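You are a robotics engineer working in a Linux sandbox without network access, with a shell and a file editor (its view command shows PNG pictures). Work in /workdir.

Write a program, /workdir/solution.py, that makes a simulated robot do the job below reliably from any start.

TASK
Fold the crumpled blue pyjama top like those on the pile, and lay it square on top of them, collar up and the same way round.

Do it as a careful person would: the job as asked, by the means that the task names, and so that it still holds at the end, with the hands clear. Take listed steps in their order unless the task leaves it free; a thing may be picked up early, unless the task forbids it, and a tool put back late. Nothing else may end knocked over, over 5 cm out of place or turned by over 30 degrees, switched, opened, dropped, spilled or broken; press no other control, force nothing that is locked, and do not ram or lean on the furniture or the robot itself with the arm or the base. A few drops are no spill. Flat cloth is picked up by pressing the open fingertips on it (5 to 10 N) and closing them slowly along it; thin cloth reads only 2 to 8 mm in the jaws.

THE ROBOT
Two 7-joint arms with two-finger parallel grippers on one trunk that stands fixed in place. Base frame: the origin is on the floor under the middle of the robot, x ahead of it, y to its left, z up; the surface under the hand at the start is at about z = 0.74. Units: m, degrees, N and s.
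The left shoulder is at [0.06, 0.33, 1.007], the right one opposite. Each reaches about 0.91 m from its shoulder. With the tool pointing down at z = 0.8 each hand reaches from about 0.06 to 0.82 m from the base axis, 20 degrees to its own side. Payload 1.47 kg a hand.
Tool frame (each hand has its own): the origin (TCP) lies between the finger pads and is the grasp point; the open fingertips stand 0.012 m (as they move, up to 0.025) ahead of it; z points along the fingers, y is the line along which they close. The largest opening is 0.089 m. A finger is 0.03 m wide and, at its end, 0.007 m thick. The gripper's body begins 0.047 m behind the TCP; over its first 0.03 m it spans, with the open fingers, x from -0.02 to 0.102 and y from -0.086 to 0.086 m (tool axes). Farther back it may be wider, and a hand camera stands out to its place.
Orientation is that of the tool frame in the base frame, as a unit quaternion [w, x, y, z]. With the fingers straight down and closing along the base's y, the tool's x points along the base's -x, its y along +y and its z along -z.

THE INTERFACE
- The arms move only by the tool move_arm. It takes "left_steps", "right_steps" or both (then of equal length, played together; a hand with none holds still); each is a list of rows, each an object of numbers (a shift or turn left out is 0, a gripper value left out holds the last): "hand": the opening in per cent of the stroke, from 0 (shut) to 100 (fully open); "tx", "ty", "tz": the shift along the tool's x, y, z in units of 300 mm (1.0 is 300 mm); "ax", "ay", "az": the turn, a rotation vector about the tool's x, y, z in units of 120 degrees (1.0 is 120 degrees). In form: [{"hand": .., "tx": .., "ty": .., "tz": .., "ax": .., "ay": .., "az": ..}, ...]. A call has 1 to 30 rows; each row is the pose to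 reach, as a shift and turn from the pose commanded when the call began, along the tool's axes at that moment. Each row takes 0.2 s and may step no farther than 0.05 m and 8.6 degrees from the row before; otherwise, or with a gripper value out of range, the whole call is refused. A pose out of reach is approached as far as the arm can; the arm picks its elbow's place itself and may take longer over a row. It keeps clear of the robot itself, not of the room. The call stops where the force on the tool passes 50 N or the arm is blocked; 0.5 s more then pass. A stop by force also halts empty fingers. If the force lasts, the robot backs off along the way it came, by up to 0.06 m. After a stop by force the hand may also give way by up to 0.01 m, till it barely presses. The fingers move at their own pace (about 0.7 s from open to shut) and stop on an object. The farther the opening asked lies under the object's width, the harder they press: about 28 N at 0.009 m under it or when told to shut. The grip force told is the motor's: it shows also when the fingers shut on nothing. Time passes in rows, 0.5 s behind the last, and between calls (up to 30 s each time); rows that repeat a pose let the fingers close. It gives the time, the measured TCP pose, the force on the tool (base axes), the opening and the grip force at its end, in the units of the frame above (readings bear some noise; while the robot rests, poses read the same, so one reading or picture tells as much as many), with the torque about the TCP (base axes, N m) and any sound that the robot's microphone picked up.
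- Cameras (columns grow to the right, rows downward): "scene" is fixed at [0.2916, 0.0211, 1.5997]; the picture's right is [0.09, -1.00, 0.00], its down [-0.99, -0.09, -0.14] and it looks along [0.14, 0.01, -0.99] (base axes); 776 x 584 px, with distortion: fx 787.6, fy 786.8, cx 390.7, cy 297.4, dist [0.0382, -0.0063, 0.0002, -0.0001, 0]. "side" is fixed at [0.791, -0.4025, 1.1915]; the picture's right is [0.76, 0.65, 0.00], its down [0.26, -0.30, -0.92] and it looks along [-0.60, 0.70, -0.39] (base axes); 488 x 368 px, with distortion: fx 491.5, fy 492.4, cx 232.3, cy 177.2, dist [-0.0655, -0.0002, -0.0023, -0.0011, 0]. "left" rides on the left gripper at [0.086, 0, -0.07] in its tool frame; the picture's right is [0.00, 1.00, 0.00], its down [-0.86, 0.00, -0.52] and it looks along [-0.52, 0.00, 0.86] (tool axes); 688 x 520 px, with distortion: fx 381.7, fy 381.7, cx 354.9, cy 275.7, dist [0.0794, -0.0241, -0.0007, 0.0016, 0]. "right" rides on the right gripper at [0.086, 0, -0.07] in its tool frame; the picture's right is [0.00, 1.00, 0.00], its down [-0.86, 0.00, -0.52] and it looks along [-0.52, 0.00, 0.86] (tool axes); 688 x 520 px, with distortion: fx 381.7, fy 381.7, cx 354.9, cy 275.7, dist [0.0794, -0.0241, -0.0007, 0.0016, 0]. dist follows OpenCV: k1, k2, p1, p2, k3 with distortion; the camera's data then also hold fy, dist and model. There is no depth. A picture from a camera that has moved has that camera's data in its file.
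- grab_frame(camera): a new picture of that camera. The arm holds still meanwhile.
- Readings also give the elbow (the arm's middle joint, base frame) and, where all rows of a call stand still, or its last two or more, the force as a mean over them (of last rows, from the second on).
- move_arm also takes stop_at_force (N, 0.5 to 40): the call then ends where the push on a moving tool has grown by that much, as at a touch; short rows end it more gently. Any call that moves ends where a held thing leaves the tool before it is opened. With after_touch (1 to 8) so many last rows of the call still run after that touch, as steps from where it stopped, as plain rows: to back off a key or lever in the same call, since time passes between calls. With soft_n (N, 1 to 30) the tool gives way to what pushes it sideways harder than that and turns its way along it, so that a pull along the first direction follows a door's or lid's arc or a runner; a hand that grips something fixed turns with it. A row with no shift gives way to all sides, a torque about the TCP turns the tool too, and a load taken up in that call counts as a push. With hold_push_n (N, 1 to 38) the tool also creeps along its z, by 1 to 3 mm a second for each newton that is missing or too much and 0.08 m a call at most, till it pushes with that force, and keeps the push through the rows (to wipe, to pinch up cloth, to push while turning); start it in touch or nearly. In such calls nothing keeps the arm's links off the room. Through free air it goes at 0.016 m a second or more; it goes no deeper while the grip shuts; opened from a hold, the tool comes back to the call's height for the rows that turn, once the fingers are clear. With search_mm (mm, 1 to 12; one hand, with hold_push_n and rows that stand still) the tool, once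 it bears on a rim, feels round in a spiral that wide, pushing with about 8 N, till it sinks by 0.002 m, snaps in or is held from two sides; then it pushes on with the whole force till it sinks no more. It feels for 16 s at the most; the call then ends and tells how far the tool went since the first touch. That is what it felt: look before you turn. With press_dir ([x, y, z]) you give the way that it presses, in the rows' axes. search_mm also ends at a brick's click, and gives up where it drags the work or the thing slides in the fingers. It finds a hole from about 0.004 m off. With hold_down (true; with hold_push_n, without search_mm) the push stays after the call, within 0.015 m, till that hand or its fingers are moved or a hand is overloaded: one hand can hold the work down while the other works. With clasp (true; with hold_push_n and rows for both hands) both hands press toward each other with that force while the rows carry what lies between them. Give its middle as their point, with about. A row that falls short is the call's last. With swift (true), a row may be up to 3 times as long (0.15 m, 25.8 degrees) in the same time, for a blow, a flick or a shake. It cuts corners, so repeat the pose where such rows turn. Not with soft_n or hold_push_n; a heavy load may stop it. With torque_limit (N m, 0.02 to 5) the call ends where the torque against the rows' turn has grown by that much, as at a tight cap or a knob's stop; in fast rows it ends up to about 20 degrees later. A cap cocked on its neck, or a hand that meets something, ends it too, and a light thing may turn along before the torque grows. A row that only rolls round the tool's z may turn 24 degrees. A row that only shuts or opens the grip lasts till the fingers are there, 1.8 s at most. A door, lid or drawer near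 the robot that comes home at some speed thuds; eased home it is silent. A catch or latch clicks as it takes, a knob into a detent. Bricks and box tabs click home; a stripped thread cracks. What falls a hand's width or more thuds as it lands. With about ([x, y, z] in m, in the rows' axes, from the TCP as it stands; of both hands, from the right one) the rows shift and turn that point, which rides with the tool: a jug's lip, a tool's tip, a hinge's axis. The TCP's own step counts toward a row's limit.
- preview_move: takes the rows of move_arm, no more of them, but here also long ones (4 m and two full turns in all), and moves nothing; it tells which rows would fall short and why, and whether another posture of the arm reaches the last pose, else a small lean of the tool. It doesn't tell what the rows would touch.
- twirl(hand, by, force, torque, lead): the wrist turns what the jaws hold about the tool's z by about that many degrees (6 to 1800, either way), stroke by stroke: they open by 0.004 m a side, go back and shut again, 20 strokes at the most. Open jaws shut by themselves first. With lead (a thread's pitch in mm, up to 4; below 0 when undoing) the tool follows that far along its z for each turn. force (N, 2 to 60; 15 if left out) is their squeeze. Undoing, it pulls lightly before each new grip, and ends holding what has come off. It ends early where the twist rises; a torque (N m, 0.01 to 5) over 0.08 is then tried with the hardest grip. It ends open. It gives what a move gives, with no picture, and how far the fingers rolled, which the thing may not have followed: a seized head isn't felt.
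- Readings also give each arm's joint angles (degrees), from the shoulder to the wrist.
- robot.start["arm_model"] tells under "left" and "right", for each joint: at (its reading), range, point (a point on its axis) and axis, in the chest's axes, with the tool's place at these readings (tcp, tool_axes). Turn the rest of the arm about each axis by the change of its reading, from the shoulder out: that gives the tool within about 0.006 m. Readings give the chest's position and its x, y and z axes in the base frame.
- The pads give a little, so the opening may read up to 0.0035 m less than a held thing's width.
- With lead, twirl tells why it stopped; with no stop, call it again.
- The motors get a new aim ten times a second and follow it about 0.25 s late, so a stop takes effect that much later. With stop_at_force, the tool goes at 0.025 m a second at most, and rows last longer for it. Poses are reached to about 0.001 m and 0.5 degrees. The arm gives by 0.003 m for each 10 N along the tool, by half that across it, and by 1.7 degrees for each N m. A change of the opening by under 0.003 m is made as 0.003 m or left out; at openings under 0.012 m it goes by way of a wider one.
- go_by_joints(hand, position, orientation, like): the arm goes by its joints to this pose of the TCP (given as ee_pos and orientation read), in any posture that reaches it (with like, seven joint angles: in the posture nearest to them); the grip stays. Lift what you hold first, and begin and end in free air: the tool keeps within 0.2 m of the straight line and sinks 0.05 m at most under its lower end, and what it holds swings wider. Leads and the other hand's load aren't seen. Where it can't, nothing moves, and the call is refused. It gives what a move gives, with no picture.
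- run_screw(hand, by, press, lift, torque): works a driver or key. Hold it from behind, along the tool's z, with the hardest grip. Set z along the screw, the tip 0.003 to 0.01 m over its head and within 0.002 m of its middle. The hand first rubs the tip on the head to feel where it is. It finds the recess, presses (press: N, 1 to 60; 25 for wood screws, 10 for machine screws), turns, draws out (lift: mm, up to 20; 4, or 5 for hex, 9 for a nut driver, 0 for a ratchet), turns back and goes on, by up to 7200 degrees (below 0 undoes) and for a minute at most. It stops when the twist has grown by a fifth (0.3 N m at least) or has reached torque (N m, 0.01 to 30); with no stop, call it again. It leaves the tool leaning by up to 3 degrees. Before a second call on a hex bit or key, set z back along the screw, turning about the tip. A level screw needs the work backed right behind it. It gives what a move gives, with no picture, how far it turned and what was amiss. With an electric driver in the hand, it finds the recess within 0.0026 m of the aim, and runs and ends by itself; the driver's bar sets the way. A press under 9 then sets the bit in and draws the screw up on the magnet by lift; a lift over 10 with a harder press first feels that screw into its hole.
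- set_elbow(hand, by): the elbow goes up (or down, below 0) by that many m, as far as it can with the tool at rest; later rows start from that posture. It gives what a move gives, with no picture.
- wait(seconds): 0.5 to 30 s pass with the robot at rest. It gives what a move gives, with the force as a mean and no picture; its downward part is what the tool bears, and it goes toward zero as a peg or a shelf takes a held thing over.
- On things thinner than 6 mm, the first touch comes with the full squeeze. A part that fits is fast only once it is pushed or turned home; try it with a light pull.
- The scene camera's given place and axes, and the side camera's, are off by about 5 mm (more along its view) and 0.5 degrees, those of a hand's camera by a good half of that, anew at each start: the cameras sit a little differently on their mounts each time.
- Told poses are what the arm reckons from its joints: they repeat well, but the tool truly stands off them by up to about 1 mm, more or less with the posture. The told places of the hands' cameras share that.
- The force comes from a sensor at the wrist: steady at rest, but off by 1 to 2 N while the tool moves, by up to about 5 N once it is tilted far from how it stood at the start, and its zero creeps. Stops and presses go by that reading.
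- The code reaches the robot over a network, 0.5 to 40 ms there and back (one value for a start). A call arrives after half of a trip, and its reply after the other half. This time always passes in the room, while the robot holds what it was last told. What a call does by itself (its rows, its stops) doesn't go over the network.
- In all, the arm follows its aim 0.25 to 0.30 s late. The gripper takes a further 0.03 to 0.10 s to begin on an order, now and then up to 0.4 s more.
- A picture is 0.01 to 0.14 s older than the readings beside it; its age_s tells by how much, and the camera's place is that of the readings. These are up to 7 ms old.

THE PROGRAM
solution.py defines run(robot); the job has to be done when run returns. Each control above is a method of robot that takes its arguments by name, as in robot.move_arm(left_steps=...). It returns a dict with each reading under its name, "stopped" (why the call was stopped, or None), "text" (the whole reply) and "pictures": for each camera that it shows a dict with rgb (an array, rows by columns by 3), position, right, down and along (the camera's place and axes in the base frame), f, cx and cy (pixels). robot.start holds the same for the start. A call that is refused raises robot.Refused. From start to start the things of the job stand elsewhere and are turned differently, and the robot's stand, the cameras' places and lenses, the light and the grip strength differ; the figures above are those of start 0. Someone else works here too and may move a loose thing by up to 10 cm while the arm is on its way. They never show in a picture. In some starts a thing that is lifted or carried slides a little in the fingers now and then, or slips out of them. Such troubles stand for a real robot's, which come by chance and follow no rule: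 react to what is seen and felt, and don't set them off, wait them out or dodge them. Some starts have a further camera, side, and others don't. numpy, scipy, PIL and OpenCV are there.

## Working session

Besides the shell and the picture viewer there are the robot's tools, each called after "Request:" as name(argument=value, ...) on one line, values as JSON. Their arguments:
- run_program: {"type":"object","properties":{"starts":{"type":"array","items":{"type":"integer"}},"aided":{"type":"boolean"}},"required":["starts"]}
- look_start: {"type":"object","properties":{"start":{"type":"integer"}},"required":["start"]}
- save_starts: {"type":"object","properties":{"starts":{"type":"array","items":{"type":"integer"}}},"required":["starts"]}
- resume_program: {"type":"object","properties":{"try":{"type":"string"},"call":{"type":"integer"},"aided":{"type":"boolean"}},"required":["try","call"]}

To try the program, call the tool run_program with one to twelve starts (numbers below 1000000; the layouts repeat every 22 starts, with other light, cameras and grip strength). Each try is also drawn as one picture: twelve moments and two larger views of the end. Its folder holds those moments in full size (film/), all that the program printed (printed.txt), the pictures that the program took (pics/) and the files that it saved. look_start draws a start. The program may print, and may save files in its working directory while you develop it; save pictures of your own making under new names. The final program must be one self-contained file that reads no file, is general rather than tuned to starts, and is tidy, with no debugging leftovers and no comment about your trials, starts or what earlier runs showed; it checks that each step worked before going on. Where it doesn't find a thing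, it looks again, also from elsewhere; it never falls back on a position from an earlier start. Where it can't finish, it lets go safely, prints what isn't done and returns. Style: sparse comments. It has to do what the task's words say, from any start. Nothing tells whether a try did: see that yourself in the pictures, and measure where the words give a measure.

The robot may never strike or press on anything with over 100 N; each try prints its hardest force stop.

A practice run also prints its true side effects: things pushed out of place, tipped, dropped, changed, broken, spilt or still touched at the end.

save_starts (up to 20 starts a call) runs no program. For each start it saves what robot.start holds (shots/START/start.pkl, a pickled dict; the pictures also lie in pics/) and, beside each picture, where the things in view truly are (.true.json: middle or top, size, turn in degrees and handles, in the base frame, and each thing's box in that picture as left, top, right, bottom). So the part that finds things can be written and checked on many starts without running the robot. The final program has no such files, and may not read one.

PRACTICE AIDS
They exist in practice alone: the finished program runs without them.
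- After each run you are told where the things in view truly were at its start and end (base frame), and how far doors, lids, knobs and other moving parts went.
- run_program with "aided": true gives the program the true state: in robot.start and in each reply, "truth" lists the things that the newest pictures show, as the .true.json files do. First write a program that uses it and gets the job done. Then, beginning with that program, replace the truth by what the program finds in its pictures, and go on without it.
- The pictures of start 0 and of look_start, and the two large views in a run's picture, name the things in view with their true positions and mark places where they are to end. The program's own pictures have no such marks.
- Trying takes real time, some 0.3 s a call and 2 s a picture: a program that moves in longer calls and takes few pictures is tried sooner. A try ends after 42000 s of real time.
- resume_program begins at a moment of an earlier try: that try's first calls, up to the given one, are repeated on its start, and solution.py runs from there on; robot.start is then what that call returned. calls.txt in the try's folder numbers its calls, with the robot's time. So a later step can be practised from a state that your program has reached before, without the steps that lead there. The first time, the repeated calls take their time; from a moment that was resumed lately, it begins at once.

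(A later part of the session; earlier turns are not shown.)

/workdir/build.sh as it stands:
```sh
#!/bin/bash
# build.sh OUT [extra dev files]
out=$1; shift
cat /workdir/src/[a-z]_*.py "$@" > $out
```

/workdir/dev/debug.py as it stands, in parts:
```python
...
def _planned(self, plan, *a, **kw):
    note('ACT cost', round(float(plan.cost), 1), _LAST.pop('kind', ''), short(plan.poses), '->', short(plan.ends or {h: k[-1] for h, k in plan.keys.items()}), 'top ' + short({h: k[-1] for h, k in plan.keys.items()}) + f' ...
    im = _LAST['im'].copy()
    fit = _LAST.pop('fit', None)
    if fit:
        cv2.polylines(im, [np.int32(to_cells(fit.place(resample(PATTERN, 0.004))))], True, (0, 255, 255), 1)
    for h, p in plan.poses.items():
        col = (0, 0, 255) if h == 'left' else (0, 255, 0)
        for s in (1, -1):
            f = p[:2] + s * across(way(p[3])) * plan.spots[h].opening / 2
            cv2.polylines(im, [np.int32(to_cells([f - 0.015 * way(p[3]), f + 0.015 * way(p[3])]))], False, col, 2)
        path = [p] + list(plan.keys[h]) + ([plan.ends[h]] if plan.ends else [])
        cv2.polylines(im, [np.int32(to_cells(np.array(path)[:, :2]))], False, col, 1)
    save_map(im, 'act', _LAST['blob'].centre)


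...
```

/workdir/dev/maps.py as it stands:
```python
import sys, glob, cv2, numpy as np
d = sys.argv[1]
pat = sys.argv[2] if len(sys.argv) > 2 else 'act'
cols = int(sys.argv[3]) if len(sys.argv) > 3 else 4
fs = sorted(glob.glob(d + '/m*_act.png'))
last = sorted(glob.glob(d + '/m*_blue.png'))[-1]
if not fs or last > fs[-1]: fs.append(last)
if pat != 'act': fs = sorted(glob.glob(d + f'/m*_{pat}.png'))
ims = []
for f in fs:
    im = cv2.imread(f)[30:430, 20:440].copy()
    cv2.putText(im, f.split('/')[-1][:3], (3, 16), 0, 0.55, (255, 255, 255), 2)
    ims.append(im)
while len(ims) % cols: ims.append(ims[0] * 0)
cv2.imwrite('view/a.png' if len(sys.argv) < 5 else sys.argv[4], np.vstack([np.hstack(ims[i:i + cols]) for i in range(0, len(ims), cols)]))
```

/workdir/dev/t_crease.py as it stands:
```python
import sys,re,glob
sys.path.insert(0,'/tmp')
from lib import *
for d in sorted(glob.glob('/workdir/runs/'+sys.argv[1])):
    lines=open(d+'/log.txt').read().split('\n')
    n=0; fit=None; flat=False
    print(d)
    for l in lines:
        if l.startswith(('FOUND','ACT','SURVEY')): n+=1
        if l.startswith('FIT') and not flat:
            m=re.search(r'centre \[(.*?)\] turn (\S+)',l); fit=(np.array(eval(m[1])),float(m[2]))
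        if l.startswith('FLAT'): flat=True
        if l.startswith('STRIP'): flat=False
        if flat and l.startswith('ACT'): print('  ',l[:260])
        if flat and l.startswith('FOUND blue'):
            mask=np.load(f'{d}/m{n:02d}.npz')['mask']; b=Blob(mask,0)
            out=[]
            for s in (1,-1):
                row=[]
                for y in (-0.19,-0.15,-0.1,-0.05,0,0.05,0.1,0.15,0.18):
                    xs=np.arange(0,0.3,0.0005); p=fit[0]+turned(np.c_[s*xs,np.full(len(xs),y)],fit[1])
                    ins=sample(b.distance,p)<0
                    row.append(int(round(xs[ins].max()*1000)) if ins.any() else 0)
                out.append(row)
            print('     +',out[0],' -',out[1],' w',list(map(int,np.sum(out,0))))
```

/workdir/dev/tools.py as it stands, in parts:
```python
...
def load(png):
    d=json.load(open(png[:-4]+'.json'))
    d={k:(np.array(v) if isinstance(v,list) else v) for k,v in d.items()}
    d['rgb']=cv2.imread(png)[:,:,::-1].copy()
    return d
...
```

```bash
cd /workdir; ./build.sh /tmp/lib.py; python dev/t_crease.py '01[15]_*' | sed 's/ACT cost//; s/keys.*//' | cut -c1-175
```

```text
/workdir/runs/011_start0
    0.2 fold L(0.560,0.223 22 0,0) R(0.296,0.098 22 0,0) -> L(0.603,0.118 22 -12,32) R(0.332,0.008 22 -16,36) on -68 
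     + [154, 156, 158, 159, 160, 190, 198, 174, 128]  - [77, 81, 87, 88, 90, 89, 89, 90, 90]  w [231, 237, 245, 247, 250, 279, 287, 264, 218]
    0.3  L(0.638,-0.124 18 10,3) R(0.382,-0.169 18 0,0) -> L(0.587,0.030 18 13,-18) R(0.352,-0.077 18 12,-38) on 108 
     + [80, 84, 86, 87, 88, 88, 87, 96, 100]  - [77, 80, 85, 88, 90, 89, 89, 90, 90]  w [157, 164, 171, 175, 178, 177, 176, 186, 190]
/workdir/runs/011_start1
    0.4 fold L(0.378,0.437 81 0,0) R(0.391,0.134 81 0,0) -> L(0.595,0.403 81 -35,5) R(0.490,0.119 81 -28,7) on -9 
     + [157, 158, 161, 164, 168, 192, 235, 195, 136]  - [82, 88, 88, 88, 85, 83, 84, 83, 78]  w [239, 246, 249, 252, 253, 275, 319, 278, 214]
    1.2  L(0.811,0.352 63 9,18) R(0.675,0.082 78 2,10) -> L(0.599,0.403 63 16,15) R(0.580,0.102 78 30,2) on 168 
     + [85, 88, 94, 96, 100, 102, 105, 108, 108]  - [82, 86, 88, 86, 85, 82, 82, 81, 78]  w [167, 174, 182, 182, 185, 184, 187, 189, 186]
    1.2 fold L(0.425,0.081 -20 0,0) R(0.707,0.037 -5 10,-1) -> L(0.494,0.267 -20 -14,-37) R(0.737,0.129 -5 22,16) on 70 
     + [0, 170, 168, 165, 164, 204, 205, 170, 121]  - [0, 62, 74, 81, 87, 90, 92, 96, 97]  w [0, 232, 242, 246, 251, 294, 297, 266, 218]
    0.0  L(0.624,0.440 -23 0,-0) -> L(0.551,0.266 -23 16,37) on -113 
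/workdir/runs/011_start12
    0.7 fold L(0.527,0.364 73 0,0) R(0.527,0.019 88 0,0) -> L(0.623,0.356 73 -29,2) R(0.624,0.015 88 -11,3) on -2 
     + [152, 158, 162, 160, 160, 161, 184, 197, 134]  - [42, 42, 48, 60, 60, 106, 128, 103, 64]  w [194, 200, 210, 220, 220, 267, 312, 300, 198]
    0.6  L(0.534,0.322 73 0,0) -> L(0.630,0.314 73 -27,1) on -2 
     + [152, 157, 161, 160, 160, 161, 184, 197, 134]  - [42, 42, 44, 58, 62, 58, 62, 63, 64]  w [194, 199, 205, 218, 222, 219, 246, 260, 198]
    3.1  L(0.836,0.315 39 15,13) R(0.769,0.010 69 9,23) -> L(0.715,0.334 39 24,11) R(0.673,0.024 69 20,21) on 174 
     + [82, 87, 94, 96, 100, 100, 106, 111, 114]  - [42, 38, 42, 58, 58, 56, 60, 61, 62]  w [124, 125, 136, 154, 158, 156, 166, 172, 176]
/workdir/runs/011_start3
    0.2 fold L(0.477,0.268 33 0,0) R(0.254,0.080 33 0,0) -> L(0.552,0.153 33 -22,33) R(0.307,-0.001 33 -22,33) on -57 
     + [148, 156, 156, 158, 158, 202, 212, 173, 135]  - [74, 76, 78, 83, 86, 89, 91, 92, 92]  w [222, 232, 234, 241, 244, 291, 303, 265, 227]
    0.3  L(0.647,-0.062 30 0,0) R(0.387,-0.149 30 0,0) -> L(0.563,0.085 30 9,-23) R(0.340,-0.065 30 20,-35) on 120 
     + [70, 74, 75, 82, 86, 85, 88, 94, 96]  - [73, 76, 78, 83, 86, 89, 91, 92, 92]  w [143, 150, 153, 165, 172, 174, 179, 186, 188]
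/workdir/runs/011_start4
    0.2 fold L(0.399,-0.009 -14 0,0) R(0.623,-0.094 -14 0,0) -> L(0.422,0.085 -14 -9,-39) R(0.659,0.056 -14 5,-5) on 76 
     + [88, 94, 94, 94, 94, 94, 96, 100, 100]  - [154, 154, 154, 155, 156, 174, 188, 186, 114]  w [242, 248, 248, 249, 250, 268, 284, 286, 214]
    0.0  L(0.760,0.243 -9 0,-0) -> L(0.739,0.109 -9 10,17) on -99 
     + [88, 94, 94, 94, 96, 94, 96, 100, 102]  - [128, 150, 132, 112, 86, 82, 82, 82, 84]  w [216, 244, 226, 206, 182, 176, 178, 182, 186]
    0.0  L(0.472,0.267 -9 0,-0) -> L(0.456,0.171 -9 6,39) on -99 
     + [84, 90, 93, 94, 94, 94, 96, 100, 100]  - [77, 87, 90, 90, 84, 82, 82, 82, 84]  w [161, 177, 183, 184, 178, 176, 178, 182, 184]
    1.1 fold L(0.659,0.333 5 -5,-0) R(0.383,0.246 -10 -20,3) -> L(0.678,0.119 5 -4,19) R(0.387,0.150 -10 -23,38) on -85 
     + [158, 161, 162, 162, 163, 204, 208, 160, 114]  - [79, 79, 80, 82, 81, 84, 88, 91, 91]  w [237, 240, 242, 244, 244, 288, 296, 251, 205]
    0.3  L(0.373,-0.036 1 0,0) R(0.656,-0.072 1 0,0) -> L(0.371,0.061 1 -4,-26) R(0.653,0.087 1 6,-1) on 91 
     + [82, 87, 92, 96, 101, 104, 108, 111, 104]  - [77, 79, 80, 82, 83, 86, 90, 91, 91]  w [159, 166, 172, 178, 184, 190, 198, 202, 195]
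/workdir/runs/011_start9
/workdir/runs/015_start15
    0.3 fold L(0.427,-0.031 -20 0,0) R(0.704,-0.074 -20 0,0) -> L(0.487,0.138 -20 -13,-38) R(0.736,0.017 -20 11,5)  on 70 
     + [160, 158, 156, 156, 156, 204, 220, 162, 104]  - [76, 84, 90, 93, 94, 94, 96, 95, 91]  w [236, 242, 246, 249, 250, 298, 316, 257, 195]
    0.0  L(0.581,0.338 -23 0,-0) -> L(0.505,0.157 -23 16,37)  on -113 
     + [110, 144, 109, 89, 91, 91, 96, 94, 84]  - [76, 84, 92, 94, 96, 96, 96, 96, 92]  w [186, 228, 201, 183, 187, 187, 192, 190, 176]
    0.0  L(0.769,0.185 -23 5,-2) -> L(0.731,0.096 -23 20,35)  on -113 
     + [78, 88, 92, 96, 96, 95, 99, 96, 89]  - [76, 84, 90, 93, 94, 96, 96, 95, 92]  w [154, 172, 182, 189, 190, 191, 195, 191, 181]
    0.7 fold L(0.382,0.088 -75 0,0) R(0.507,-0.133 90 0,0) -> L(0.603,0.147 -75 -31,-10) R(0.601,-0.113 90 -24,-6)  on 15 
     + [123, 132, 140, 150, 157, 210, 238, 193, 139]  - [74, 87, 90, 90, 85, 90, 94, 94, 82]  w [197, 219, 230, 240, 242, 300, 332, 287, 221]
    2.1  L(0.815,0.172 -64 11,-22) R(0.763,-0.117 71 3,9) -> L(0.600,0.125 -64 12,-21) R(0.668,-0.127 71 20,11)  on -169 
     + [54, 66, 80, 88, 95, 96, 102, 103, 102]  - [84, 89, 90, 92, 87, 96, 104, 102, 88]  w [138, 155, 170, 180, 182, 192, 206, 205, 190]
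    2.9 fold L(0.420,0.207 -2 0,-0) R(0.705,0.132 13 19,5) -> L(0.414,0.001 -2 5,-6) R(0.706,0.036 13 14,5)  on -92 
/workdir/runs/015_start16
    0.4 fold L(0.447,-0.081 -20 5,-2) R(0.726,-0.114 -20 0,0) -> L(0.519,0.118 -20 -9,-39) R(0.759,-0.023 -20 9,12)  on 70 
     + [154, 155, 157, 156, 158, 186, 202, 154, 106]  - [100, 104, 103, 104, 104, 103, 102, 100, 98]  w [254, 259, 260, 260, 262, 289, 304, 254, 204]
    0.0  L(0.634,0.288 -23 0,-0) -> L(0.557,0.109 -23 16,37)  on -113 
     + [113, 110, 107, 103, 102, 97, 96, 94, 87]  - [100, 104, 103, 104, 104, 102, 101, 99, 96]  w [213, 214, 210, 207, 206, 199, 197, 193, 183]
    1.4  L(0.836,0.099 -23 23,-10) -> L(0.798,0.010 -23 38,16)  on -113 
     + [82, 90, 98, 98, 98, 97, 99, 96, 87]  - [100, 103, 102, 104, 104, 102, 101, 98, 96]  w [182, 193, 200, 202, 202, 199, 200, 194, 183]
    0.7 fold L(0.420,0.263 -84 0,0) R(0.447,-0.026 81 0,0) -> L(0.642,0.231 -84 -23,4) R(0.543,-0.042 81 -35,6)  on -9 
     + [154, 152, 154, 154, 154, 156, 170, 184, 126]  - [74, 76, 81, 84, 88, 89, 91, 94, 98]  w [228, 228, 235, 238, 242, 245, 261, 278, 224]
    1.6  L(0.806,0.230 47 14,15) R(0.720,-0.089 77 0,0) -> L(0.710,0.259 47 25,12) R(0.626,-0.068 77 28,-7)  on 167 
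     + [82, 82, 89, 90, 90, 94, 106, 112, 96]  - [72, 74, 80, 82, 86, 88, 91, 96, 98]  w [154, 156, 169, 172, 176, 182, 197, 208, 194]
/workdir/runs/015_start2
    2.5 fold L(0.406,0.185 0 0,0) R(0.661,0.144 15 14,4) -> L(0.407,0.008 0 5,-5) R(0.666,0.048 15 9,5)  on -90 
     + [80, 80, 84, 83, 83, 87, 94, 98, 79]  - [157, 158, 158, 158, 161, 195, 202, 160, 97]  w [237, 238, 242, 241, 244, 282, 296, 258, 176]
    2.4  L(0.696,-0.140 -12 20,-4) R(0.387,-0.198 3 0,0) -> L(0.695,-0.044 -12 18,0) R(0.378,-0.043 3 1,1)  on 93 
     + [80, 82, 86, 83, 85, 87, 92, 96, 76]  - [75, 78, 80, 84, 87, 89, 94, 94, 89]  w [155, 160, 166, 167, 172, 176, 186, 190, 165]
/workdir/runs/015_start20
    0.6 fold L(0.368,0.231 -91 0,-0) R(0.291,-0.088 89 0,0) -> L(0.465,0.230 -91 -40,1) R(0.497,-0.091 89 -40,1)  on -1 
     + [67, 70, 70, 77, 82, 82, 85, 90, 92]  - [152, 154, 150, 156, 156, 205, 238, 190, 132]  w [219, 224, 220, 233, 238, 287, 323, 280, 224]
    0.8  L(0.636,0.220 -72 0,-0) R(0.723,-0.060 93 -0,5) -> L(0.540,0.211 -72 16,2) R(0.501,-0.070 93 16,4)  on -177 
     + [69, 70, 70, 77, 84, 87, 90, 94, 96]  - [74, 80, 89, 92, 94, 93, 94, 96, 99]  w [143, 150, 159, 169, 178, 180, 184, 190, 195]
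/workdir/runs/015_start21
    0.4 fold L(0.696,0.058 8 0,0) R(0.426,0.063 8 10,1) -> L(0.711,-0.038 8 6,-8) R(0.451,-0.111 8 -1,38)  on -82 
     + [76, 78, 84, 88, 89, 90, 91, 92, 38]  - [154, 155, 156, 157, 158, 204, 240, 194, 126]  w [230, 233, 240, 245, 247, 294, 331, 286, 164]
    0.0  R(0.469,-0.352 12 0,0) -> R(0.422,-0.129 12 8,-39)  on 102 
     + [78, 80, 86, 88, 91, 90, 93, 94, 38]  - [87, 155, 136, 112, 91, 90, 88, 90, 90]  w [165, 235, 222, 200, 182, 180, 181, 184, 128]
    0.0  R(0.704,-0.229 12 0,0) -> R(0.684,-0.134 12 8,-39)  on 102 
     + [76, 78, 84, 88, 90, 90, 93, 94, 38]  - [80, 88, 87, 90, 91, 90, 86, 90, 90]  w [156, 166, 171, 178, 181, 180, 179, 184, 128]
/workdir/runs/015_start4
    2.3 fold L(0.641,0.323 3 0,0) R(0.384,0.250 3 20,1) -> L(0.650,0.121 3 0,0) R(0.389,0.153 3 20,1)  on -87 
     + [159, 154, 154, 155, 152, 192, 212, 144, 107]  - [84, 92, 96, 94, 96, 95, 96, 94, 97]  w [243, 246, 250, 249, 248, 287, 308, 238, 204]
    0.4  L(0.379,-0.035 -2 0,0) R(0.671,-0.083 -2 0,0) -> L(0.382,0.066 -2 -4,-27) R(0.676,0.098 -2 6,9)  on 88 
     + [87, 94, 96, 99, 98, 94, 98, 102, 89]  - [82, 90, 96, 94, 96, 95, 96, 96, 97]  w [169, 184, 192, 193, 194, 189, 194, 198, 186]
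    0.9 fold L(0.372,0.070 -79 0,0) R(0.479,-0.148 -64 0,0) -> L(0.589,0.113 -79 -32,-8) R(0.572,-0.124 -64 -32,-6)  on 11 
     + [148, 154, 154, 156, 160, 202, 233, 190, 128]  - [80, 88, 91, 89, 88, 93, 96, 99, 92]  w [228, 242, 245, 245, 248, 295, 329, 289, 220]
    1.5  L(0.795,0.173 -67 8,-18) R(0.759,-0.141 83 1,10) -> L(0.582,0.139 -67 13,-16) R(0.663,-0.149 83 19,12)  on -172 
     + [68, 74, 78, 84, 89, 89, 92, 94, 94]  - [80, 87, 90, 87, 88, 93, 96, 100, 94]  w [148, 161, 168, 171, 177, 182, 188, 194, 188]
```

```bash
cd /workdir; for s in 2 20 15 21; do echo "== $s"; grep -A1 -E "^FOUND blue" runs/015_start$s/log.txt | grep -A1 -E "area 0.0[34]" | grep -v '^--' | cut -c1-330 | head -8; done; grep SURVEY runs/015_start2/log.txt | cut -c1-400
```

```text
== 2
FOUND blue top pics 4 z 0.750 area 0.0338 centre [0.515, -0.08] long [0.266]
   truth {'centre': [0.524, -0.083, 0.766], 'corners': [[0.637, -0.156, 0.747], [0.539, 0.031, 0.748], [0.408, -0.066, 0.745], [0.468, -0.168, 0.763]], 'top_z': 0.813, 'own_corners': [[0.542, -0.086, 0.741], [0.499, -0.035, 0.741], [0.472, -0.003, 0.745], [0.601, -0.144, 0.741]], 'lies_open': 0.24, 'neck': [0.504, 0.03, 0.741]}
FOUND blue top pics 2 z 0.745 area 0.0334 centre [0.517, -0.081] long [0.264]
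   truth {'centre': [0.524, -0.083, 0.766], 'corners': [[0.637, -0.156, 0.747], [0.539, 0.031, 0.748], [0.408, -0.066, 0.745], [0.468, -0.168, 0.763]], 'top_z': 0.813, 'own_corners': [[0.542, -0.086, 0.741], [0.499, -0.035, 0.741], [0.472, -0.003, 0.745], [0.601, -0.144, 0.741]], 'lies_open': 0.24, 'neck': [0.504, 0.03, 0.741]}
FOUND blue top pics 2 z 0.753 area 0.0355 centre [0.399, -0.013] long [0.243]
   truth {'centre': [0.407, -0.016, 0.756], 'corners': [[0.499, -0.093, 0.747], [0.488, 0.069, 0.759], [0.309, 0.063, 0.745], [0.32, -0.107, 0.744]], 'top_z': 0.791, 'own_corners': [[0.305, -0.018, 0.76], [0.308, -0.016, 0.755], [0.37, -0.01, 0.756], [0.421, -0.017, 0.763]], 'lies_open': 0.25, 'neck': [0.304, -0.018, 0.742]}
FOUND blue top pics 2 z 0.791 area 0.0375 centre [0.486, -0.367] long [0.271]
   truth {'centre': [0.483, -0.369, 0.799], 'corners': [[0.576, -0.457, 0.785], [0.597, -0.268, 0.79], [0.402, -0.286, 0.804], [0.396, -0.459, 0.791]], 'top_z': 0.825, 'own_corners': [[0.601, -0.278, 0.793], [0.572, -0.383, 0.789], [0.523, -0.37, 0.797], [0.493, -0.364, 0.796]], 'lies_open': 0.27, 'neck': [0.591, -0.37, 0.783]}
== 20
FOUND blue top pics 4 z 0.750 area 0.0336 centre [0.445, -0.107] long [0.265]
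   truth {'centre': [0.449, -0.112, 0.766], 'corners': [[0.544, -0.208, 0.747], [0.487, -0.004, 0.748], [0.339, -0.072, 0.745], [0.383, -0.189, 0.771]], 'top_z': 0.813, 'own_corners': [[0.466, -0.12, 0.741], [0.434, -0.061, 0.741], [0.414, -0.024, 0.745], [0.512, -0.189, 0.741]], 'lies_open': 0.24, 'neck': [0.453, 0.002, 0.741]}
FOUND blue top pics 2 z 0.745 area 0.0338 centre [0.449, -0.108] long [0.264]
   truth {'centre': [0.449, -0.112, 0.766], 'corners': [[0.544, -0.208, 0.747], [0.487, -0.004, 0.748], [0.339, -0.072, 0.745], [0.383, -0.189, 0.771]], 'top_z': 0.813, 'own_corners': [[0.466, -0.12, 0.741], [0.434, -0.061, 0.741], [0.414, -0.024, 0.745], [0.512, -0.189, 0.741]], 'lies_open': 0.24, 'neck': [0.453, 0.002, 0.741]}
FOUND blue top pics 2 z 0.753 area 0.0369 centre [0.502, -0.074] long [0.252]
   truth {'centre': [0.498, -0.068, 0.753], 'corners': [[0.599, -0.154, 0.754], [0.589, 0.018, 0.748], [0.412, 0.025, 0.75], [0.405, -0.161, 0.743]], 'top_z': 0.782, 'own_corners': [[0.488, -0.177, 0.744], [0.493, -0.166, 0.744], [0.475, -0.096, 0.762], [0.498, -0.096, 0.755]], 'lies_open': 0.26, 'neck': [0.495, -0.17, 0.742]}
FOUND blue top pics 2 z 0.793 area 0.0363 centre [0.431, -0.473] long [0.256]
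   truth {'centre': [0.419, -0.468, 0.79], 'corners': [[0.527, -0.387, 0.756], [0.326, -0.396, 0.78], [0.327, -0.551, 0.811], [0.514, -0.562, 0.789]], 'top_z': 0.827, 'own_corners': [[0.532, -0.418, 0.771], [0.501, -0.499, 0.787], [0.451, -0.446, 0.787], [0.467, -0.46, 0.794]], 'lies_open': 0.25, 'neck': [0.532, -0.465, 0.783]}
== 15
FOUND blue top pics 4 z 0.750 area 0.0324 centre [0.582, -0.019] long [0.262]
   truth {'centre': [0.585, -0.021, 0.766], 'corners': [[0.695, -0.1, 0.747], [0.606, 0.092, 0.748], [0.47, 0.001, 0.745], [0.532, -0.107, 0.771]], 'top_z': 0.813, 'own_corners': [[0.604, -0.025, 0.741], [0.563, 0.027, 0.741], [0.537, 0.06, 0.745], [0.66, -0.086, 0.741]], 'lies_open': 0.24, 'neck': [0.571, 0.093, 0.741]}
FOUND blue top pics 2 z 0.745 area 0.0329 centre [0.584, -0.019] long [0.263]
   truth {'centre': [0.585, -0.021, 0.766], 'corners': [[0.695, -0.1, 0.747], [0.606, 0.092, 0.748], [0.47, 0.001, 0.745], [0.532, -0.107, 0.771]], 'top_z': 0.813, 'own_corners': [[0.604, -0.025, 0.741], [0.563, 0.027, 0.741], [0.537, 0.06, 0.745], [0.66, -0.086, 0.741]], 'lies_open': 0.24, 'neck': [0.571, 0.093, 0.741]}
FOUND blue top pics 2 z 0.745 area 0.0466 centre [0.533, 0.043] long [0.42]
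   truth {'centre': [0.533, 0.041, 0.756], 'corners': [[0.676, -0.092, 0.742], [0.416, 0.213, 0.744], [0.363, 0.196, 0.744], [0.564, -0.121, 0.75]], 'top_z': 0.784, 'own_corners': [[0.453, 0.0, 0.742], [0.618, -0.093, 0.741], [0.666, -0.083, 0.741], [0.388, 0.187, 0.758]], 'lies_open': 0.34, 'neck': [0.598, 0.099, 0.749]}
FOUND blue top pics 2 z 0.753 area 0.0381 centre [0.493, 0.154] long [0.251]
   truth {'centre': [0.498, 0.153, 0.754], 'corners': [[0.607, 0.213, 0.761], [0.445, 0.269, 0.745], [0.365, 0.136, 0.742], [0.543, 0.032, 0.752]], 'top_z': 0.789, 'own_corners': [[0.414, 0.215, 0.759], [0.404, 0.179, 0.755], [0.506, 0.146, 0.751], [0.505, 0.16, 0.777]], 'lies_open': 0.27, 'neck': [0.395, 0.183, 0.742]}
== 21
FOUND blue top pics 4 z 0.750 area 0.0332 centre [0.576, -0.22] long [0.263]
   truth {'centre': [0.579, -0.225, 0.766], 'corners': [[0.656, -0.335, 0.747], [0.635, -0.125, 0.748], [0.477, -0.167, 0.745], [0.501, -0.289, 0.771]], 'top_z': 0.813, 'own_corners': [[0.595, -0.235, 0.741], [0.574, -0.172, 0.741], [0.56, -0.132, 0.745], [0.628, -0.311, 0.741]], 'lies_open': 0.24, 'neck': [0.602, -0.113, 0.741]
FOUND blue top pics 2 z 0.746 area 0.0337 centre [0.579, -0.221] long [0.263]
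   truth {'centre': [0.579, -0.225, 0.766], 'corners': [[0.656, -0.335, 0.747], [0.635, -0.125, 0.748], [0.477, -0.167, 0.745], [0.501, -0.289, 0.771]], 'top_z': 0.813, 'own_corners': [[0.595, -0.235, 0.741], [0.574, -0.172, 0.741], [0.56, -0.132, 0.745], [0.628, -0.311, 0.741]], 'lies_open': 0.24, 'neck': [0.602, -0.113, 0.741]
FOUND blue top pics 2 z 0.746 area 0.0440 centre [0.545, 0.039] long [0.413]
   truth {'centre': [0.547, 0.036, 0.756], 'corners': [[0.659, -0.108, 0.742], [0.481, 0.245, 0.745], [0.442, 0.235, 0.749], [0.561, -0.142, 0.744]], 'top_z': 0.792, 'own_corners': [[0.453, -0.004, 0.742], [0.565, -0.132, 0.742], [0.616, -0.125, 0.741], [0.459, 0.221, 0.758]], 'lies_open': 0.31, 'neck': [0.571, 0.055, 0.76]}
FOUND blue top pics 2 z 0.754 area 0.0361 centre [0.448, -0.134] long [0.263]
   truth {'centre': [0.448, -0.132, 0.754], 'corners': [[0.557, -0.203, 0.763], [0.527, -0.032, 0.758], [0.327, -0.068, 0.733], [0.353, -0.239, 0.746]], 'top_z': 0.789, 'own_corners': [[0.35, -0.125, 0.758], [0.409, -0.174, 0.75], [0.402, -0.107, 0.754], [0.42, -0.119, 0.75]], 'lies_open': 0.28, 'neck': [0.335, -0.154, 0.727]}
SURVEY edge 0.301 height 0.7393 pile 0.7791 {'name': 'folded green pyjama top', 'centre': [0.501, -0.365, 0.771], 'size': [0.189, 0.229, 0.021], 'yaw': -89.0, 'tilt': 0, 'foot_top_z': [0.761, 0.782]}
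```

```bash
cd /workdir; cat > dev/t_q.py <<'E'
import re,glob,sys,numpy as np
for d in sorted(glob.glob('/workdir/runs/'+sys.argv[1])):
    L=open(d+'/log.txt').read().split('\n'); print(d)
    act=None; out=[]
    for l in L:
        if l.startswith('ACT'):
            if act: out.append(act)
            act={'n':l[4:18],'L':[], 'R':[]}
        elif l.startswith('FOUND') and act: out.append(act); act=None
        elif act and l.startswith('   #'):
            for h,p,q in re.findall(r'([LR]) (\[.*?\]) F.*? q(\[.*?\])',l):
                act[h].append(eval(p)+eval(q))
    for a in out:
        s=''
        for h in 'LR':
            v=np.array(a[h])
            if len(v)>3:
                k=np.flatnonzero(v[:,2]<0.83); k=k[0] if len(k) else 0; e=np.flatnonzero(v[:,2]<0.83); e=e[-1] if len(e) else -1
                s+=f" {h} view{v[0,[3,4,5]].astype(int).tolist()} pinch{v[k,[3,4,5]].astype(int).tolist()} end{v[e,[3,4,5]].astype(int).tolist()}"
        print('  ',a['n'],s)
E
python dev/t_q.py '015_start[4]'; python dev/t_q.py '015_start16'; python - <<'E'
import pickle
s=pickle.load(open('/workdir/shots/0/start.pkl','rb'))
for h in ('left','right'):
    m=s['arm_model'][h]
    print(h,{k:(v if k!='joints' else [ (j['at'],j['range']) for j in v]) for k,v in m.items()} if isinstance(m,dict) else m)
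E
```

```text
/workdir/runs/015_start4
   cost 0.2 strip  L view[4, 44, 41] pinch[16, 41, 21] end[55, 62, 16]
   cost 21.8 ends  L view[29, 18, -16] pinch[30, 23, -16] end[16, 62, -16] R view[14, -8, 8] pinch[13, 7, 8] end[11, 62, -1]
   cost 0.1 strip  L view[45, 27, -12] pinch[43, 37, -10] end[65, 50, -10]
   cost 21.7 ends  L view[50, 31, -49] pinch[30, 35, -22] end[15, 64, -23] R view[25, -5, -3] pinch[25, 1, -3] end[14, 62, -13]
   cost 74.1 cuff  L view[25, 45, -28] pinch[26, 49, -28] end[55, 0, -45] R view[34, 7, -10] pinch[37, 12, -13] end[34, 2, -9]
   cost 42.1 hem1  L view[4, 44, 13] pinch[4, 47, 12] end[0, -5, 17] R view[23, 54, -9] pinch[23, 56, -8] end[75, 10, -29]
   cost 2.3 fold   L view[-19, 27, 23] pinch[-19, 32, 24] end[1, 46, 23] R view[74, 36, -10] pinch[74, 39, -10] end[72, 31, -13]
   cost 0.4  L(0.  L view[0, 13, 50] pinch[35, 14, 14] end[11, 7, 19] R view[38, 45, -25] pinch[37, 48, -24] end[42, 64, -17]
   cost 2.1  L(0.  L view[-19, -29, 38] pinch[-13, -2, 38] end[-6, 56, 21] R view[140, -9, -94] pinch[169, -28, -127] end[167, -33, -126]
   cost 13.7  L(0  L view[-15, 8, 25] pinch[-14, 24, 25] end[17, 65, 29] R view[28, 20, 9] pinch[33, 33, 2] end[20, 8, 16]
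   cost 0.2 strip  L view[8, -6, 21] pinch[8, 10, 20] end[10, 12, 19]
   cost 25.2 ends  L view[5, -6, 24] pinch[6, 10, 22] end[10, 64, 6] R view[10, 25, 18] pinch[11, 29, 17] end[11, 63, 10]
   cost 0.0 strip  L view[28, 33, 22] pinch[29, 37, 21] end[47, 52, 16]
   cost 21.8 ends  L view[19, 46, -5] pinch[20, 53, -6] end[13, 60, -11] R view[8, -5, 12] pinch[9, 10, 11] end[10, 60, 0]
   cost 38.2 hem1  L view[22, 30, -16] pinch[21, 33, -15] end[15, 63, -11] R view[26, 22, 3] pinch[26, 26, 4] end[16, 60, -2]
   cost 22.3 ends  L view[15, 54, -11] pinch[16, 63, -12] end[16, 60, -18] R view[39, 16, -20] pinch[38, 21, -18] end[21, 62, -22]
   cost 37.4 hem-  L view[50, 24, -3] pinch[49, 28, -3] end[20, 65, -23] R view[21, 55, -27] pinch[22, 57, -26] end[26, 63, -24]
   cost 0.9 fold   L view[79, -6, -38] pinch[78, 2, -39] end[26, 65, -25] R view[54, 5, -31] pinch[53, 11, -29] end[28, 63, -20]
   cost 1.5  L(0.  L view[20, 58, -30] pinch[20, 64, -30] end[50, 28, -31] R view[20, 55, -18] pinch[20, 60, -17] end[30, 34, -14]
   cost 9.3  L(0. 
   cost 9.8  L(0.  L view[47, 34, -3] pinch[45, 45, -1] end[56, 16, -32] R view[23, 50, -16] pinch[22, 59, -14] end[28, 69, 8]
/workdir/runs/015_start16
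   cost 0.3 strip  L view[23, 55, 22] pinch[23, 59, 21] end[44, 63, 19]
   cost 27.2 ends  L view[13, 22, 4] pinch[14, 26, 4] end[9, 61, 1] R view[12, 3, 1] pinch[12, 16, 1] end[11, 61, -1]
   cost 0.1 strip  L view[25, 29, 14] pinch[28, 38, 9] end[45, 62, 12]
   cost 27.2 ends  L view[23, 29, -13] pinch[22, 33, -12] end[15, 61, -13] R view[18, 8, -5] pinch[18, 21, -4] end[12, 60, -8]
   cost 50.5 hem-  L view[43, 37, 1] pinch[43, 40, 1] end[19, 67, -17] R view[17, 43, -13] pinch[17, 46, -12] end[23, 60, -8]
   cost 86.9 cuff  L view[15, 57, -13] pinch[14, 60, -11] end[27, 66, -28] R view[49, 28, 7] pinch[50, 32, 6] end[19, 64, -22]
   cost 58.6 hem1  L view[73, -4, -47] pinch[72, 4, -47] end[172, -76, -133] R view[97, 10, -71] pinch[87, 18, -60] end[36, 64, -38]
   cost 0.4 fold   L view[118, 37, -86] pinch[90, 34, -48] end[84, 38, -41] R view[172, -54, -127] pinch[174, -74, -124] end[175, -86, -90]
   cost 0.0  L(0.  L view[36, 30, -39] pinch[28, 32, -28] end[74, 46, -41]
   cost 1.4  L(0.  L view[173, -71, -119] pinch[173, -73, -126] end[175, -90, -87]
   cost 11.0  L(0  L view[8, 60, 16] pinch[8, 70, 16] end[-9, 17, 22] R view[3, 58, 25] pinch[4, 66, 23] end[8, 26, 34]
   cost 3.9  L(0.  L view[0, 53, 24] pinch[1, 63, 21] end[70, 50, -18] R view[11, 35, 16] pinch[12, 44, 16] end[-36, 6, 17]
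   cost 0.4 strip  R view[6, 33, -4] pinch[5, 40, -3] end[61, 53, 5]
   cost 27.2 ends  L view[2, -7, 16] pinch[2, 9, 15] end[7, 61, 4] R view[31, 41, -21] pinch[30, 44, -20] end[20, 62, -21]
   cost 0.2 strip  L view[10, 37, 4] pinch[11, 46, 3] end[48, 63, 6]
   cost 27.2 ends  L view[26, 27, -10] pinch[26, 31, -10] end[16, 63, -12] R view[47, 8, -34] pinch[48, 15, -34] end[23, 66, -29]
   cost 40.4 hem1  L view[31, 9, -9] pinch[31, 14, -9] end[18, 66, -17] R view[63, 23, -50] pinch[53, 26, -38] end[29, 62, -26]
   cost 41.1 hem-  L view[28, -10, -11] pinch[28, -3, -11] end[17, 65, -21] R view[92, 13, -63] pinch[69, 15, -39] end[34, 60, -28]
   cost 0.7 fold   L view[64, -20, -53] pinch[59, -8, -49] end[23, 66, -31] R view[90, 17, -55] pinch[76, 19, -39] end[32, 63, -21]
   cost 1.6  L(0.  L view[29, 60, -35] pinch[27, 62, -30] end[40, 42, -33] R view[32, 54, -24] pinch[32, 59, -25] end[69, 42, -41]
   cost 5.1  L(0.  L view[78, 24, -36] pinch[63, 35, -21] end[7, 24, -6] R view[9, 53, 21] pinch[9, 61, 19] end[14, 72, 34]
left {'at': [83.0, -30.0, -50.67, 124.66, -23.37, 76.5, -137.76], 'range': [[-175.0, 175.0], [-116.0, 118.0], [-175.0, 175.0], [-3.0, 181.0], [-175.0, 175.0], [-95.0, 178.0], [-175.0, 175.0]], 'point': [[0.06, 0.33, 0.0], [0.06, 0.33, 0.0], [0.0421, 0.4754, 0.2537], [0.086, 0.4518, 0.2704], [0.3659, 0.24, 0.2601], [0.3659, 0.24, 0.2601], [0.4223, 0.1888, 0.1633]], 'axis': [[0.0, 0.0, -1.0], [0.9925, 0.1219, 0.0], [0.061, -0.4963, -0.866], [0.5474, 0.7421, -0.3868], [-0.7212, 0.6528, 0.2319], [0.6709, 0.7415, -0.0009], [-0.0005, 0.0017, 1.0]], 'slides': [False, False, False, False, False, False, False], 'tcp': [0.4223, 0.1885, 0.0135], 'tool_axes': [[-1.0, -0.0017, -0.0005], [-0.0017, 1.0, -0.0017], [0.0005, -0.0017, -1.0]]}
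right {'at': [29.77, -6.02, -0.22, 109.91, -0.04, 76.16, -150.36], 'range': [[-175.0, 175.0], [-116.0, 118.0], [-175.0, 175.0], [-3.0, 181.0], [-175.0, 175.0], [-95.0, 178.0], [-175.0, 175.0]], 'point': [[0.06, -0.33, 0.0], [0.06, -0.33, 0.0], [0.0333, -0.3453, 0.2914], [0.0787, -0.3195, 0.2969], [0.3842, -0.1463, 0.2899], [0.3842, -0.1463, 0.2899], [0.4502, -0.1089, 0.1928]], 'axis': [[0.0, 0.0, 1.0], [-0.4966, 0.868, 0.0], [-0.091, -0.0521, 0.9945], [-0.4932, 0.8699, 0.0004], [0.8444, 0.4789, -0.2401], [-0.4934, 0.8698, -0.0002], [-0.0007, -0.0007, -1.0]], 'slides': [False, False, False, False, False, False, False], 'tcp': [0.4501, -0.109, 0.043], 'tool_axes': [[-1.0, 0.0014, 0.0007], [0.0014, 1.0, -0.0007], [-0.0007, -0.0007, -1.0]]}
```

```bash
cd /workdir; grep -h "go_b" runs/015_start*/log.txt | cut -c1-140 | awk 'NR%6==0' | head -14; ls runs/015_start2 runs/015_start2/film | head -60; tail -3 runs/015_start2/log.txt | cut -c1-500; grep -h "place fault" runs/01[1-5]*/log.txt | cut -c1-200; grep truth runs/011_start3/log.txt | tail -2 | cut -c1-400
```

```text
   #147 250.9s r2736 go_b0 R [0.46, -0.349, 1.186] F[0.7, -0.1, -0.1] g22.8 q[-1, -10, -1, 91, 0, 98, -2] 
   #162 275.5s r3344 go_b0 R [0.46, -0.351, 1.185] F[-0.2, 0.4, 0.0] g23.2 q[-1, -10, -1, 92, 0, 98, -2] 
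   #2 8.1s r20 go_b0 R [0.528, -0.193, 1.235] F[0.8, 0.4, 1.0] g88.8 q[11, -17, 7, 103, -9, 64, 21] 
   #226 427.3s r4312 go_b0 R [0.46, -0.35, 1.185] F[0.1, -0.3, 0.2] g88.9 q[-2, -10, 0, 92, 0, 98, -2] 
   #165 302.9s r3584 go_b0 R [0.46, -0.35, 1.185] F[0.3, 0.1, -0.1] g22.7 q[-6, -10, 2, 92, 0, 98, -3] 
   #205 344.8s r3877 go_b0 L [0.46, 0.349, 1.184] F[-0.3, -0.1, 0.0] g88.7 q[-7, -10, 3, 92, 0, 98, -3] 
runs/015_start2:
calls.txt
film
film.png
log.txt
m01.npz
m01_blue.png
m02.npz
m02_pile.png
m03.npz
m03_pile.png
m04_clear.png
m05.npz
m05_blue.png
m06_act.png
m07.npz
m07_blue.png
m08_act.png
m09.npz
m09_blue.png
m10_act.png
m11.npz
m11_blue.png
m12_act.png
m13.npz
m13_blue.png
m14_act.png
m15.npz
m15_blue.png
m16_act.png
m17.npz
m17_blue.png
m18_act.png
m19.npz
m19_blue.png
m20.npz
m20_pile.png
m21_act.png
m22.npz
m22_blue.png
pics
printed.txt
solution.py

runs/015_start2/film:
00_0s.png
01_21s.png
02_49s.png
03_66s.png
04_88s.png
05_105s.png
06_133s.png
07_167s.png
08_194s.png
09_218s.png
10_258s.png
11_274s.png
   place fault 0.89 off [-0.005, 0.001] 2.5 out [0.009, 0.011] in [0.008, 0.006] motif [-0.006, 0.003]
DONE
END 273.2 {'name': 'blue pyjama top', 'centre': [0.483, -0.369, 0.799], 'corners': [[0.576, -0.457, 0.785], [0.597, -0.268, 0.79], [0.402, -0.286, 0.804], [0.396, -0.459, 0.791]], 'top_z': 0.825, 'own_corners': [[0.601, -0.278, 0.793], [0.572, -0.383, 0.789], [0.523, -0.37, 0.797], [0.493, -0.364, 0.796]], 'lies_open': 0.27, 'neck': [0.591, -0.37, 0.783]}
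   place fault 4.06 off [0.016, 0.001] 14.7 out [0.015, 0.049] in [0.041, 0.023] motif [-0.005, 0.016]
   place fault 1.82 off [0.014, -0.007] -6.6 out [0.022, 0.021] in [0.014, 0.023] motif [-0.011, 0.008]
   place fault 1.87 off [0.005, 0.004] -5.0 out [0.022, 0.017] in [-0.007, 0.015] motif [-0.038, 0.001]
   place fault 3.29 off [0.019, -0.002] -5.5 out [0.029, 0.04] in [0.015, 0.012] motif [-0.023, 0.006]
   place fault 1.4 off [0.011, 0.008] 1.4 out [0.012, 0.017] in [0.013, 0.01] motif [-0.002, 0.012]
   place fault 1.26 off [-0.009, -0.004] -0.3 out [0.015, 0.012] in [0.01, 0.003] motif [-0.011, 0.01]
   place fault 3.23 off [-0.0, -0.002] 10.6 out [0.007, 0.039] in [0.013, 0.018] motif [-0.032, 0.013]
   place fault 2.44 off [0.028, 0.01] -12.7 out [0.02, 0.022] in [0.044, 0.034] motif [-0.032, -0.031]
   place fault 2.8 off [-0.0, -0.008] -5.8 out [0.025, 0.034] in [-0.005, 0.013] motif [-0.048, -0.043]
   place fault 5.13 off [0.011, 0.006] 15.1 out [0.017, 0.062] in [0.032, 0.029] motif [-0.015, 0.002]
   place fault 4.52 off [0.006, 0.004] 17.5 out [0.011, 0.054] in [0.027, 0.04] motif [-0.015, 0.002]
   place fault 10.85 off [-0.002, 0.058] 49.4 out [0.003, 0.13] in [0.103, 0.07] motif [-0.044, -0.059]
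   place fault 2.01 off [0.004, 0.003] 1.2 out [0.003, 0.024] in [0.006, -0.008] motif [-0.004, 0.004]
   place fault 3.08 off [-0.003, 0.005] 10.5 out [0.011, 0.037] in [0.023, 0.01] motif [-0.022, 0.023]
   place fault 0.89 off [-0.005, 0.001] 2.5 out [0.009, 0.011] in [0.008, 0.006] motif [-0.006, 0.003]
   place fault 1.76 off [-0.005, 0.009] 1.1 out [0.005, 0.021] in [0.01, 0.005] motif [-0.0, 0.008]
   place fault 1.79 off [-0.003, 0.009] 2.9 out [0.006, 0.021] in [0.011, 0.008] motif [-0.002, 0.002]
   place fault 1.65 off [-0.006, 0.009] 2.2 out [0.008, 0.02] in [0.013, 0.007] motif [-0.002, -0.001]
   place fault 1.67 off [-0.003, 0.01] 1.6 out [0.005, 0.02] in [0.01, 0.007] motif [0.0, -0.005]
   place fault 1.66 off [-0.003, 0.009] 2.1 out [0.004, 0.02] in [0.009, 0.006] motif [0.001, -0.007]
   place fault 1.82 off [-0.002, 0.007] 2.5 out [0.004, 0.022] in [0.01, 0.002] motif [-0.002, -0.007]
   truth {'centre': [0.578, 0.026, 0.746], 'corners': [[0.788, -0.078, 0.742], [0.724, 0.209, 0.747], [0.37, 0.091, 0.742], [0.493, -0.159, 0.749]], 'top_z': 0.774, 'own_corners': [[0.531, -0.085, 0.741], [0.788, -0.078, 0.742], [0.722, 0.182, 0.759], [0.329, 0.01, 0.744]], 'lies_open': 0.78, 'neck': [0.502, 0.193, 0.742]}
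   truth {'centre': [0.446, 0.081, 0.747], 'corners': [[0.655, -0.049, 0.744], [0.551, 0.252, 0.742], [0.324, 0.269, 0.746], [0.406, -0.126, 0.745]], 'top_z': 0.776, 'own_corners': [[0.451, -0.132, 0.743], [0.326, 0.012, 0.763], [0.363, 0.294, 0.762], [0.648, -0.036, 0.748]], 'lies_open': 0.77, 'neck': [0.576, 0.203, 0.742]}
```

View /workdir/runs/015_start2/film.png

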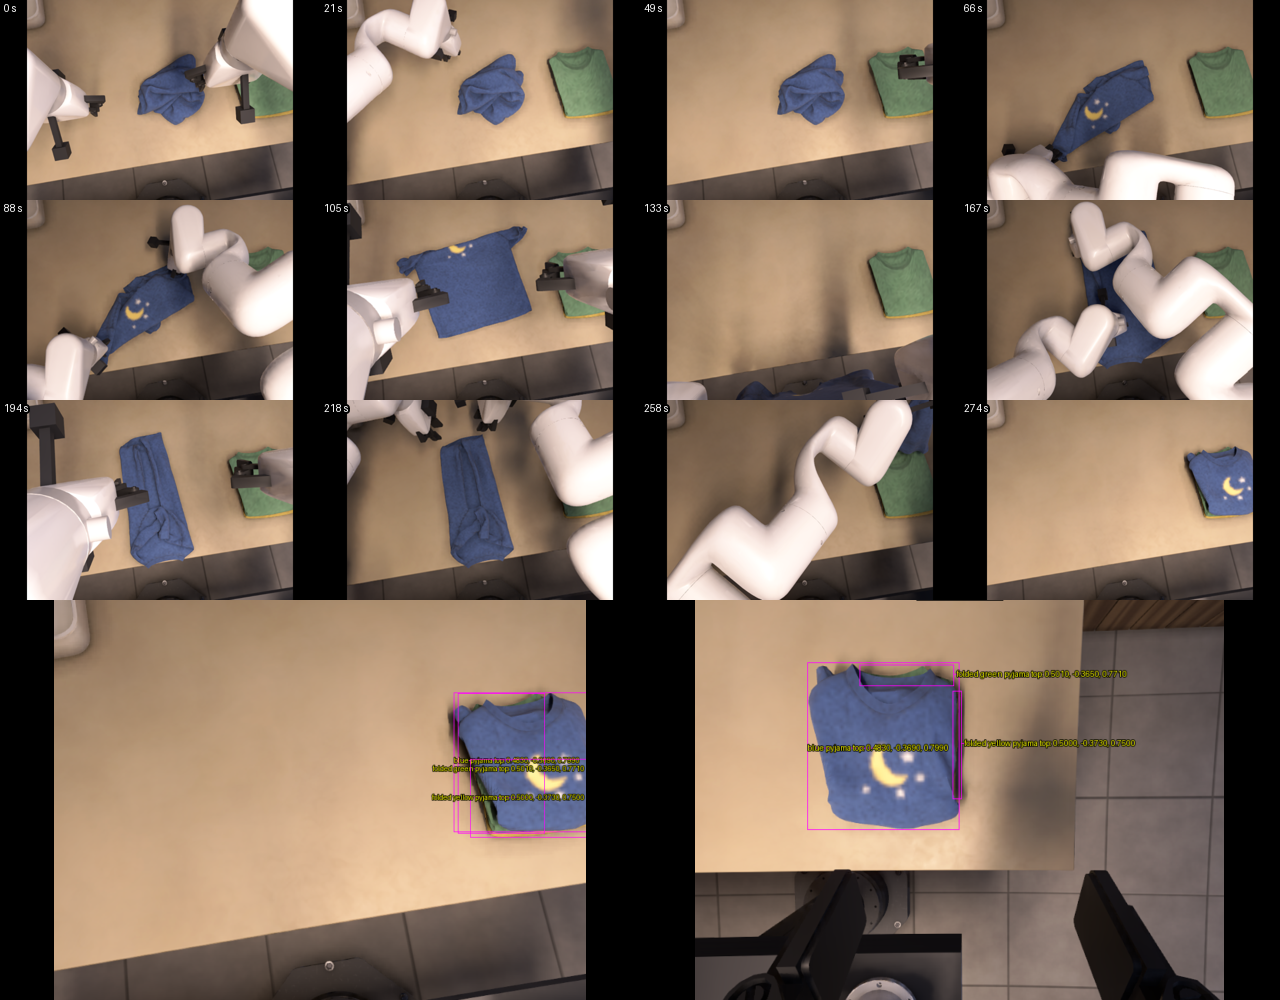

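```bash
cd /workdir; python dev/maps.py runs/015_start21 act 5 view/a.png; grep -E "^(ACT|READY|FLAT)" runs/015_start21/log.txt | cut -c1-170 | head -16
```

```text
ACT cost 0.0 strip R(0.640,-0.319 33 0,0) -> R(0.472,0.216 33 8,-11)  on 110 keys 4 r151
ACT cost 22.2 ends L(0.466,0.222 27 0,0) R(0.611,-0.117 22 0,0) -> L(0.679,0.186 14 -15,-3) R(0.759,-0.267 9 -0,-0)  on 10 keys 4 r591
ACT cost 0.1 strip R(0.548,-0.071 70 0,0) -> R(0.472,0.216 70 8,-11)  on 110 keys 4 r1130
ACT cost 22.2 ends L(0.477,0.218 27 0,0) R(0.689,-0.179 48 0,0) -> L(0.679,0.186 9 -15,-3) R(0.759,-0.267 30 -0,-0)  on 10 keys 4 r1444
ACT cost 71.5 hem1+cuff1 L(0.676,0.193 1 0,0) R(0.461,0.046 39 0,0) -> L(0.723,0.140 72 -4,-1) R(0.806,-0.149 110 13,3)  on 7 keys 4 r1847
ACT cost 38.8 hem-1+cuff-1 L(0.746,0.120 -70 2,-5) R(0.806,-0.124 51 13,16) -> L(0.402,0.066 -87 13,-2) R(0.381,-0.228 33 7,10)  on -177 keys 4 r2279
ACT cost 79.9 hem1+cuff1 L(0.394,0.018 -78 0,0) R(0.385,-0.215 -58 0,0) -> L(0.395,0.055 -73 18,3) R(0.411,-0.256 -53 10,-1)  on -177 keys 4 r2760
ACT cost 46.0 hem1+cuff1 L(0.372,0.048 -88 0,0) R(0.379,-0.209 -50 0,0) -> L(0.396,0.051 -93 18,3) R(0.376,-0.245 -56 9,-1)  on -177 keys 4 r3224
ACT cost 50.0 hem1+cuff1 L(0.397,-0.020 -76 1,-5) R(0.373,-0.204 -55 -3,4) -> L(0.409,0.078 -74 13,-2) R(0.382,-0.241 -52 8,3)  on -177 keys 4 r3604
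ACT cost 86.0 cuff1+cuff-1 L(0.408,-0.205 -55 11,-16) R(0.797,-0.090 65 11,23) -> L(0.385,0.028 -149 14,-2) R(0.470,-0.346 -29 11,-14)  on -170 keys 4 r4045
READY foldable True rough 0.6 corners [-0.001, 0.033, 0.003, -0.002] neck 0.003 hem -0.0
FLAT at call 203
ACT cost 0.4 fold L(0.696,0.058 8 0,0) R(0.426,0.063 8 10,1) -> L(0.711,-0.038 8 6,-8) R(0.451,-0.111 8 -1,38)  on -82 keys 6 r4473
ACT cost 0.0  R(0.469,-0.352 12 0,0) -> R(0.422,-0.129 12 8,-39)  on 102 keys 6 r4777
ACT cost 0.0  R(0.704,-0.229 12 0,0) -> R(0.684,-0.134 12 8,-39)  on 102 keys 6 r4976
ACT cost 2.7  L(0.718,-0.021 -80 3,-20) R(0.739,-0.145 -80 -3,20) -> L(0.385,-0.079 -80 6,-16) R(0.406,-0.203 -80 6,27)  on -170 keys 6 r5194
```

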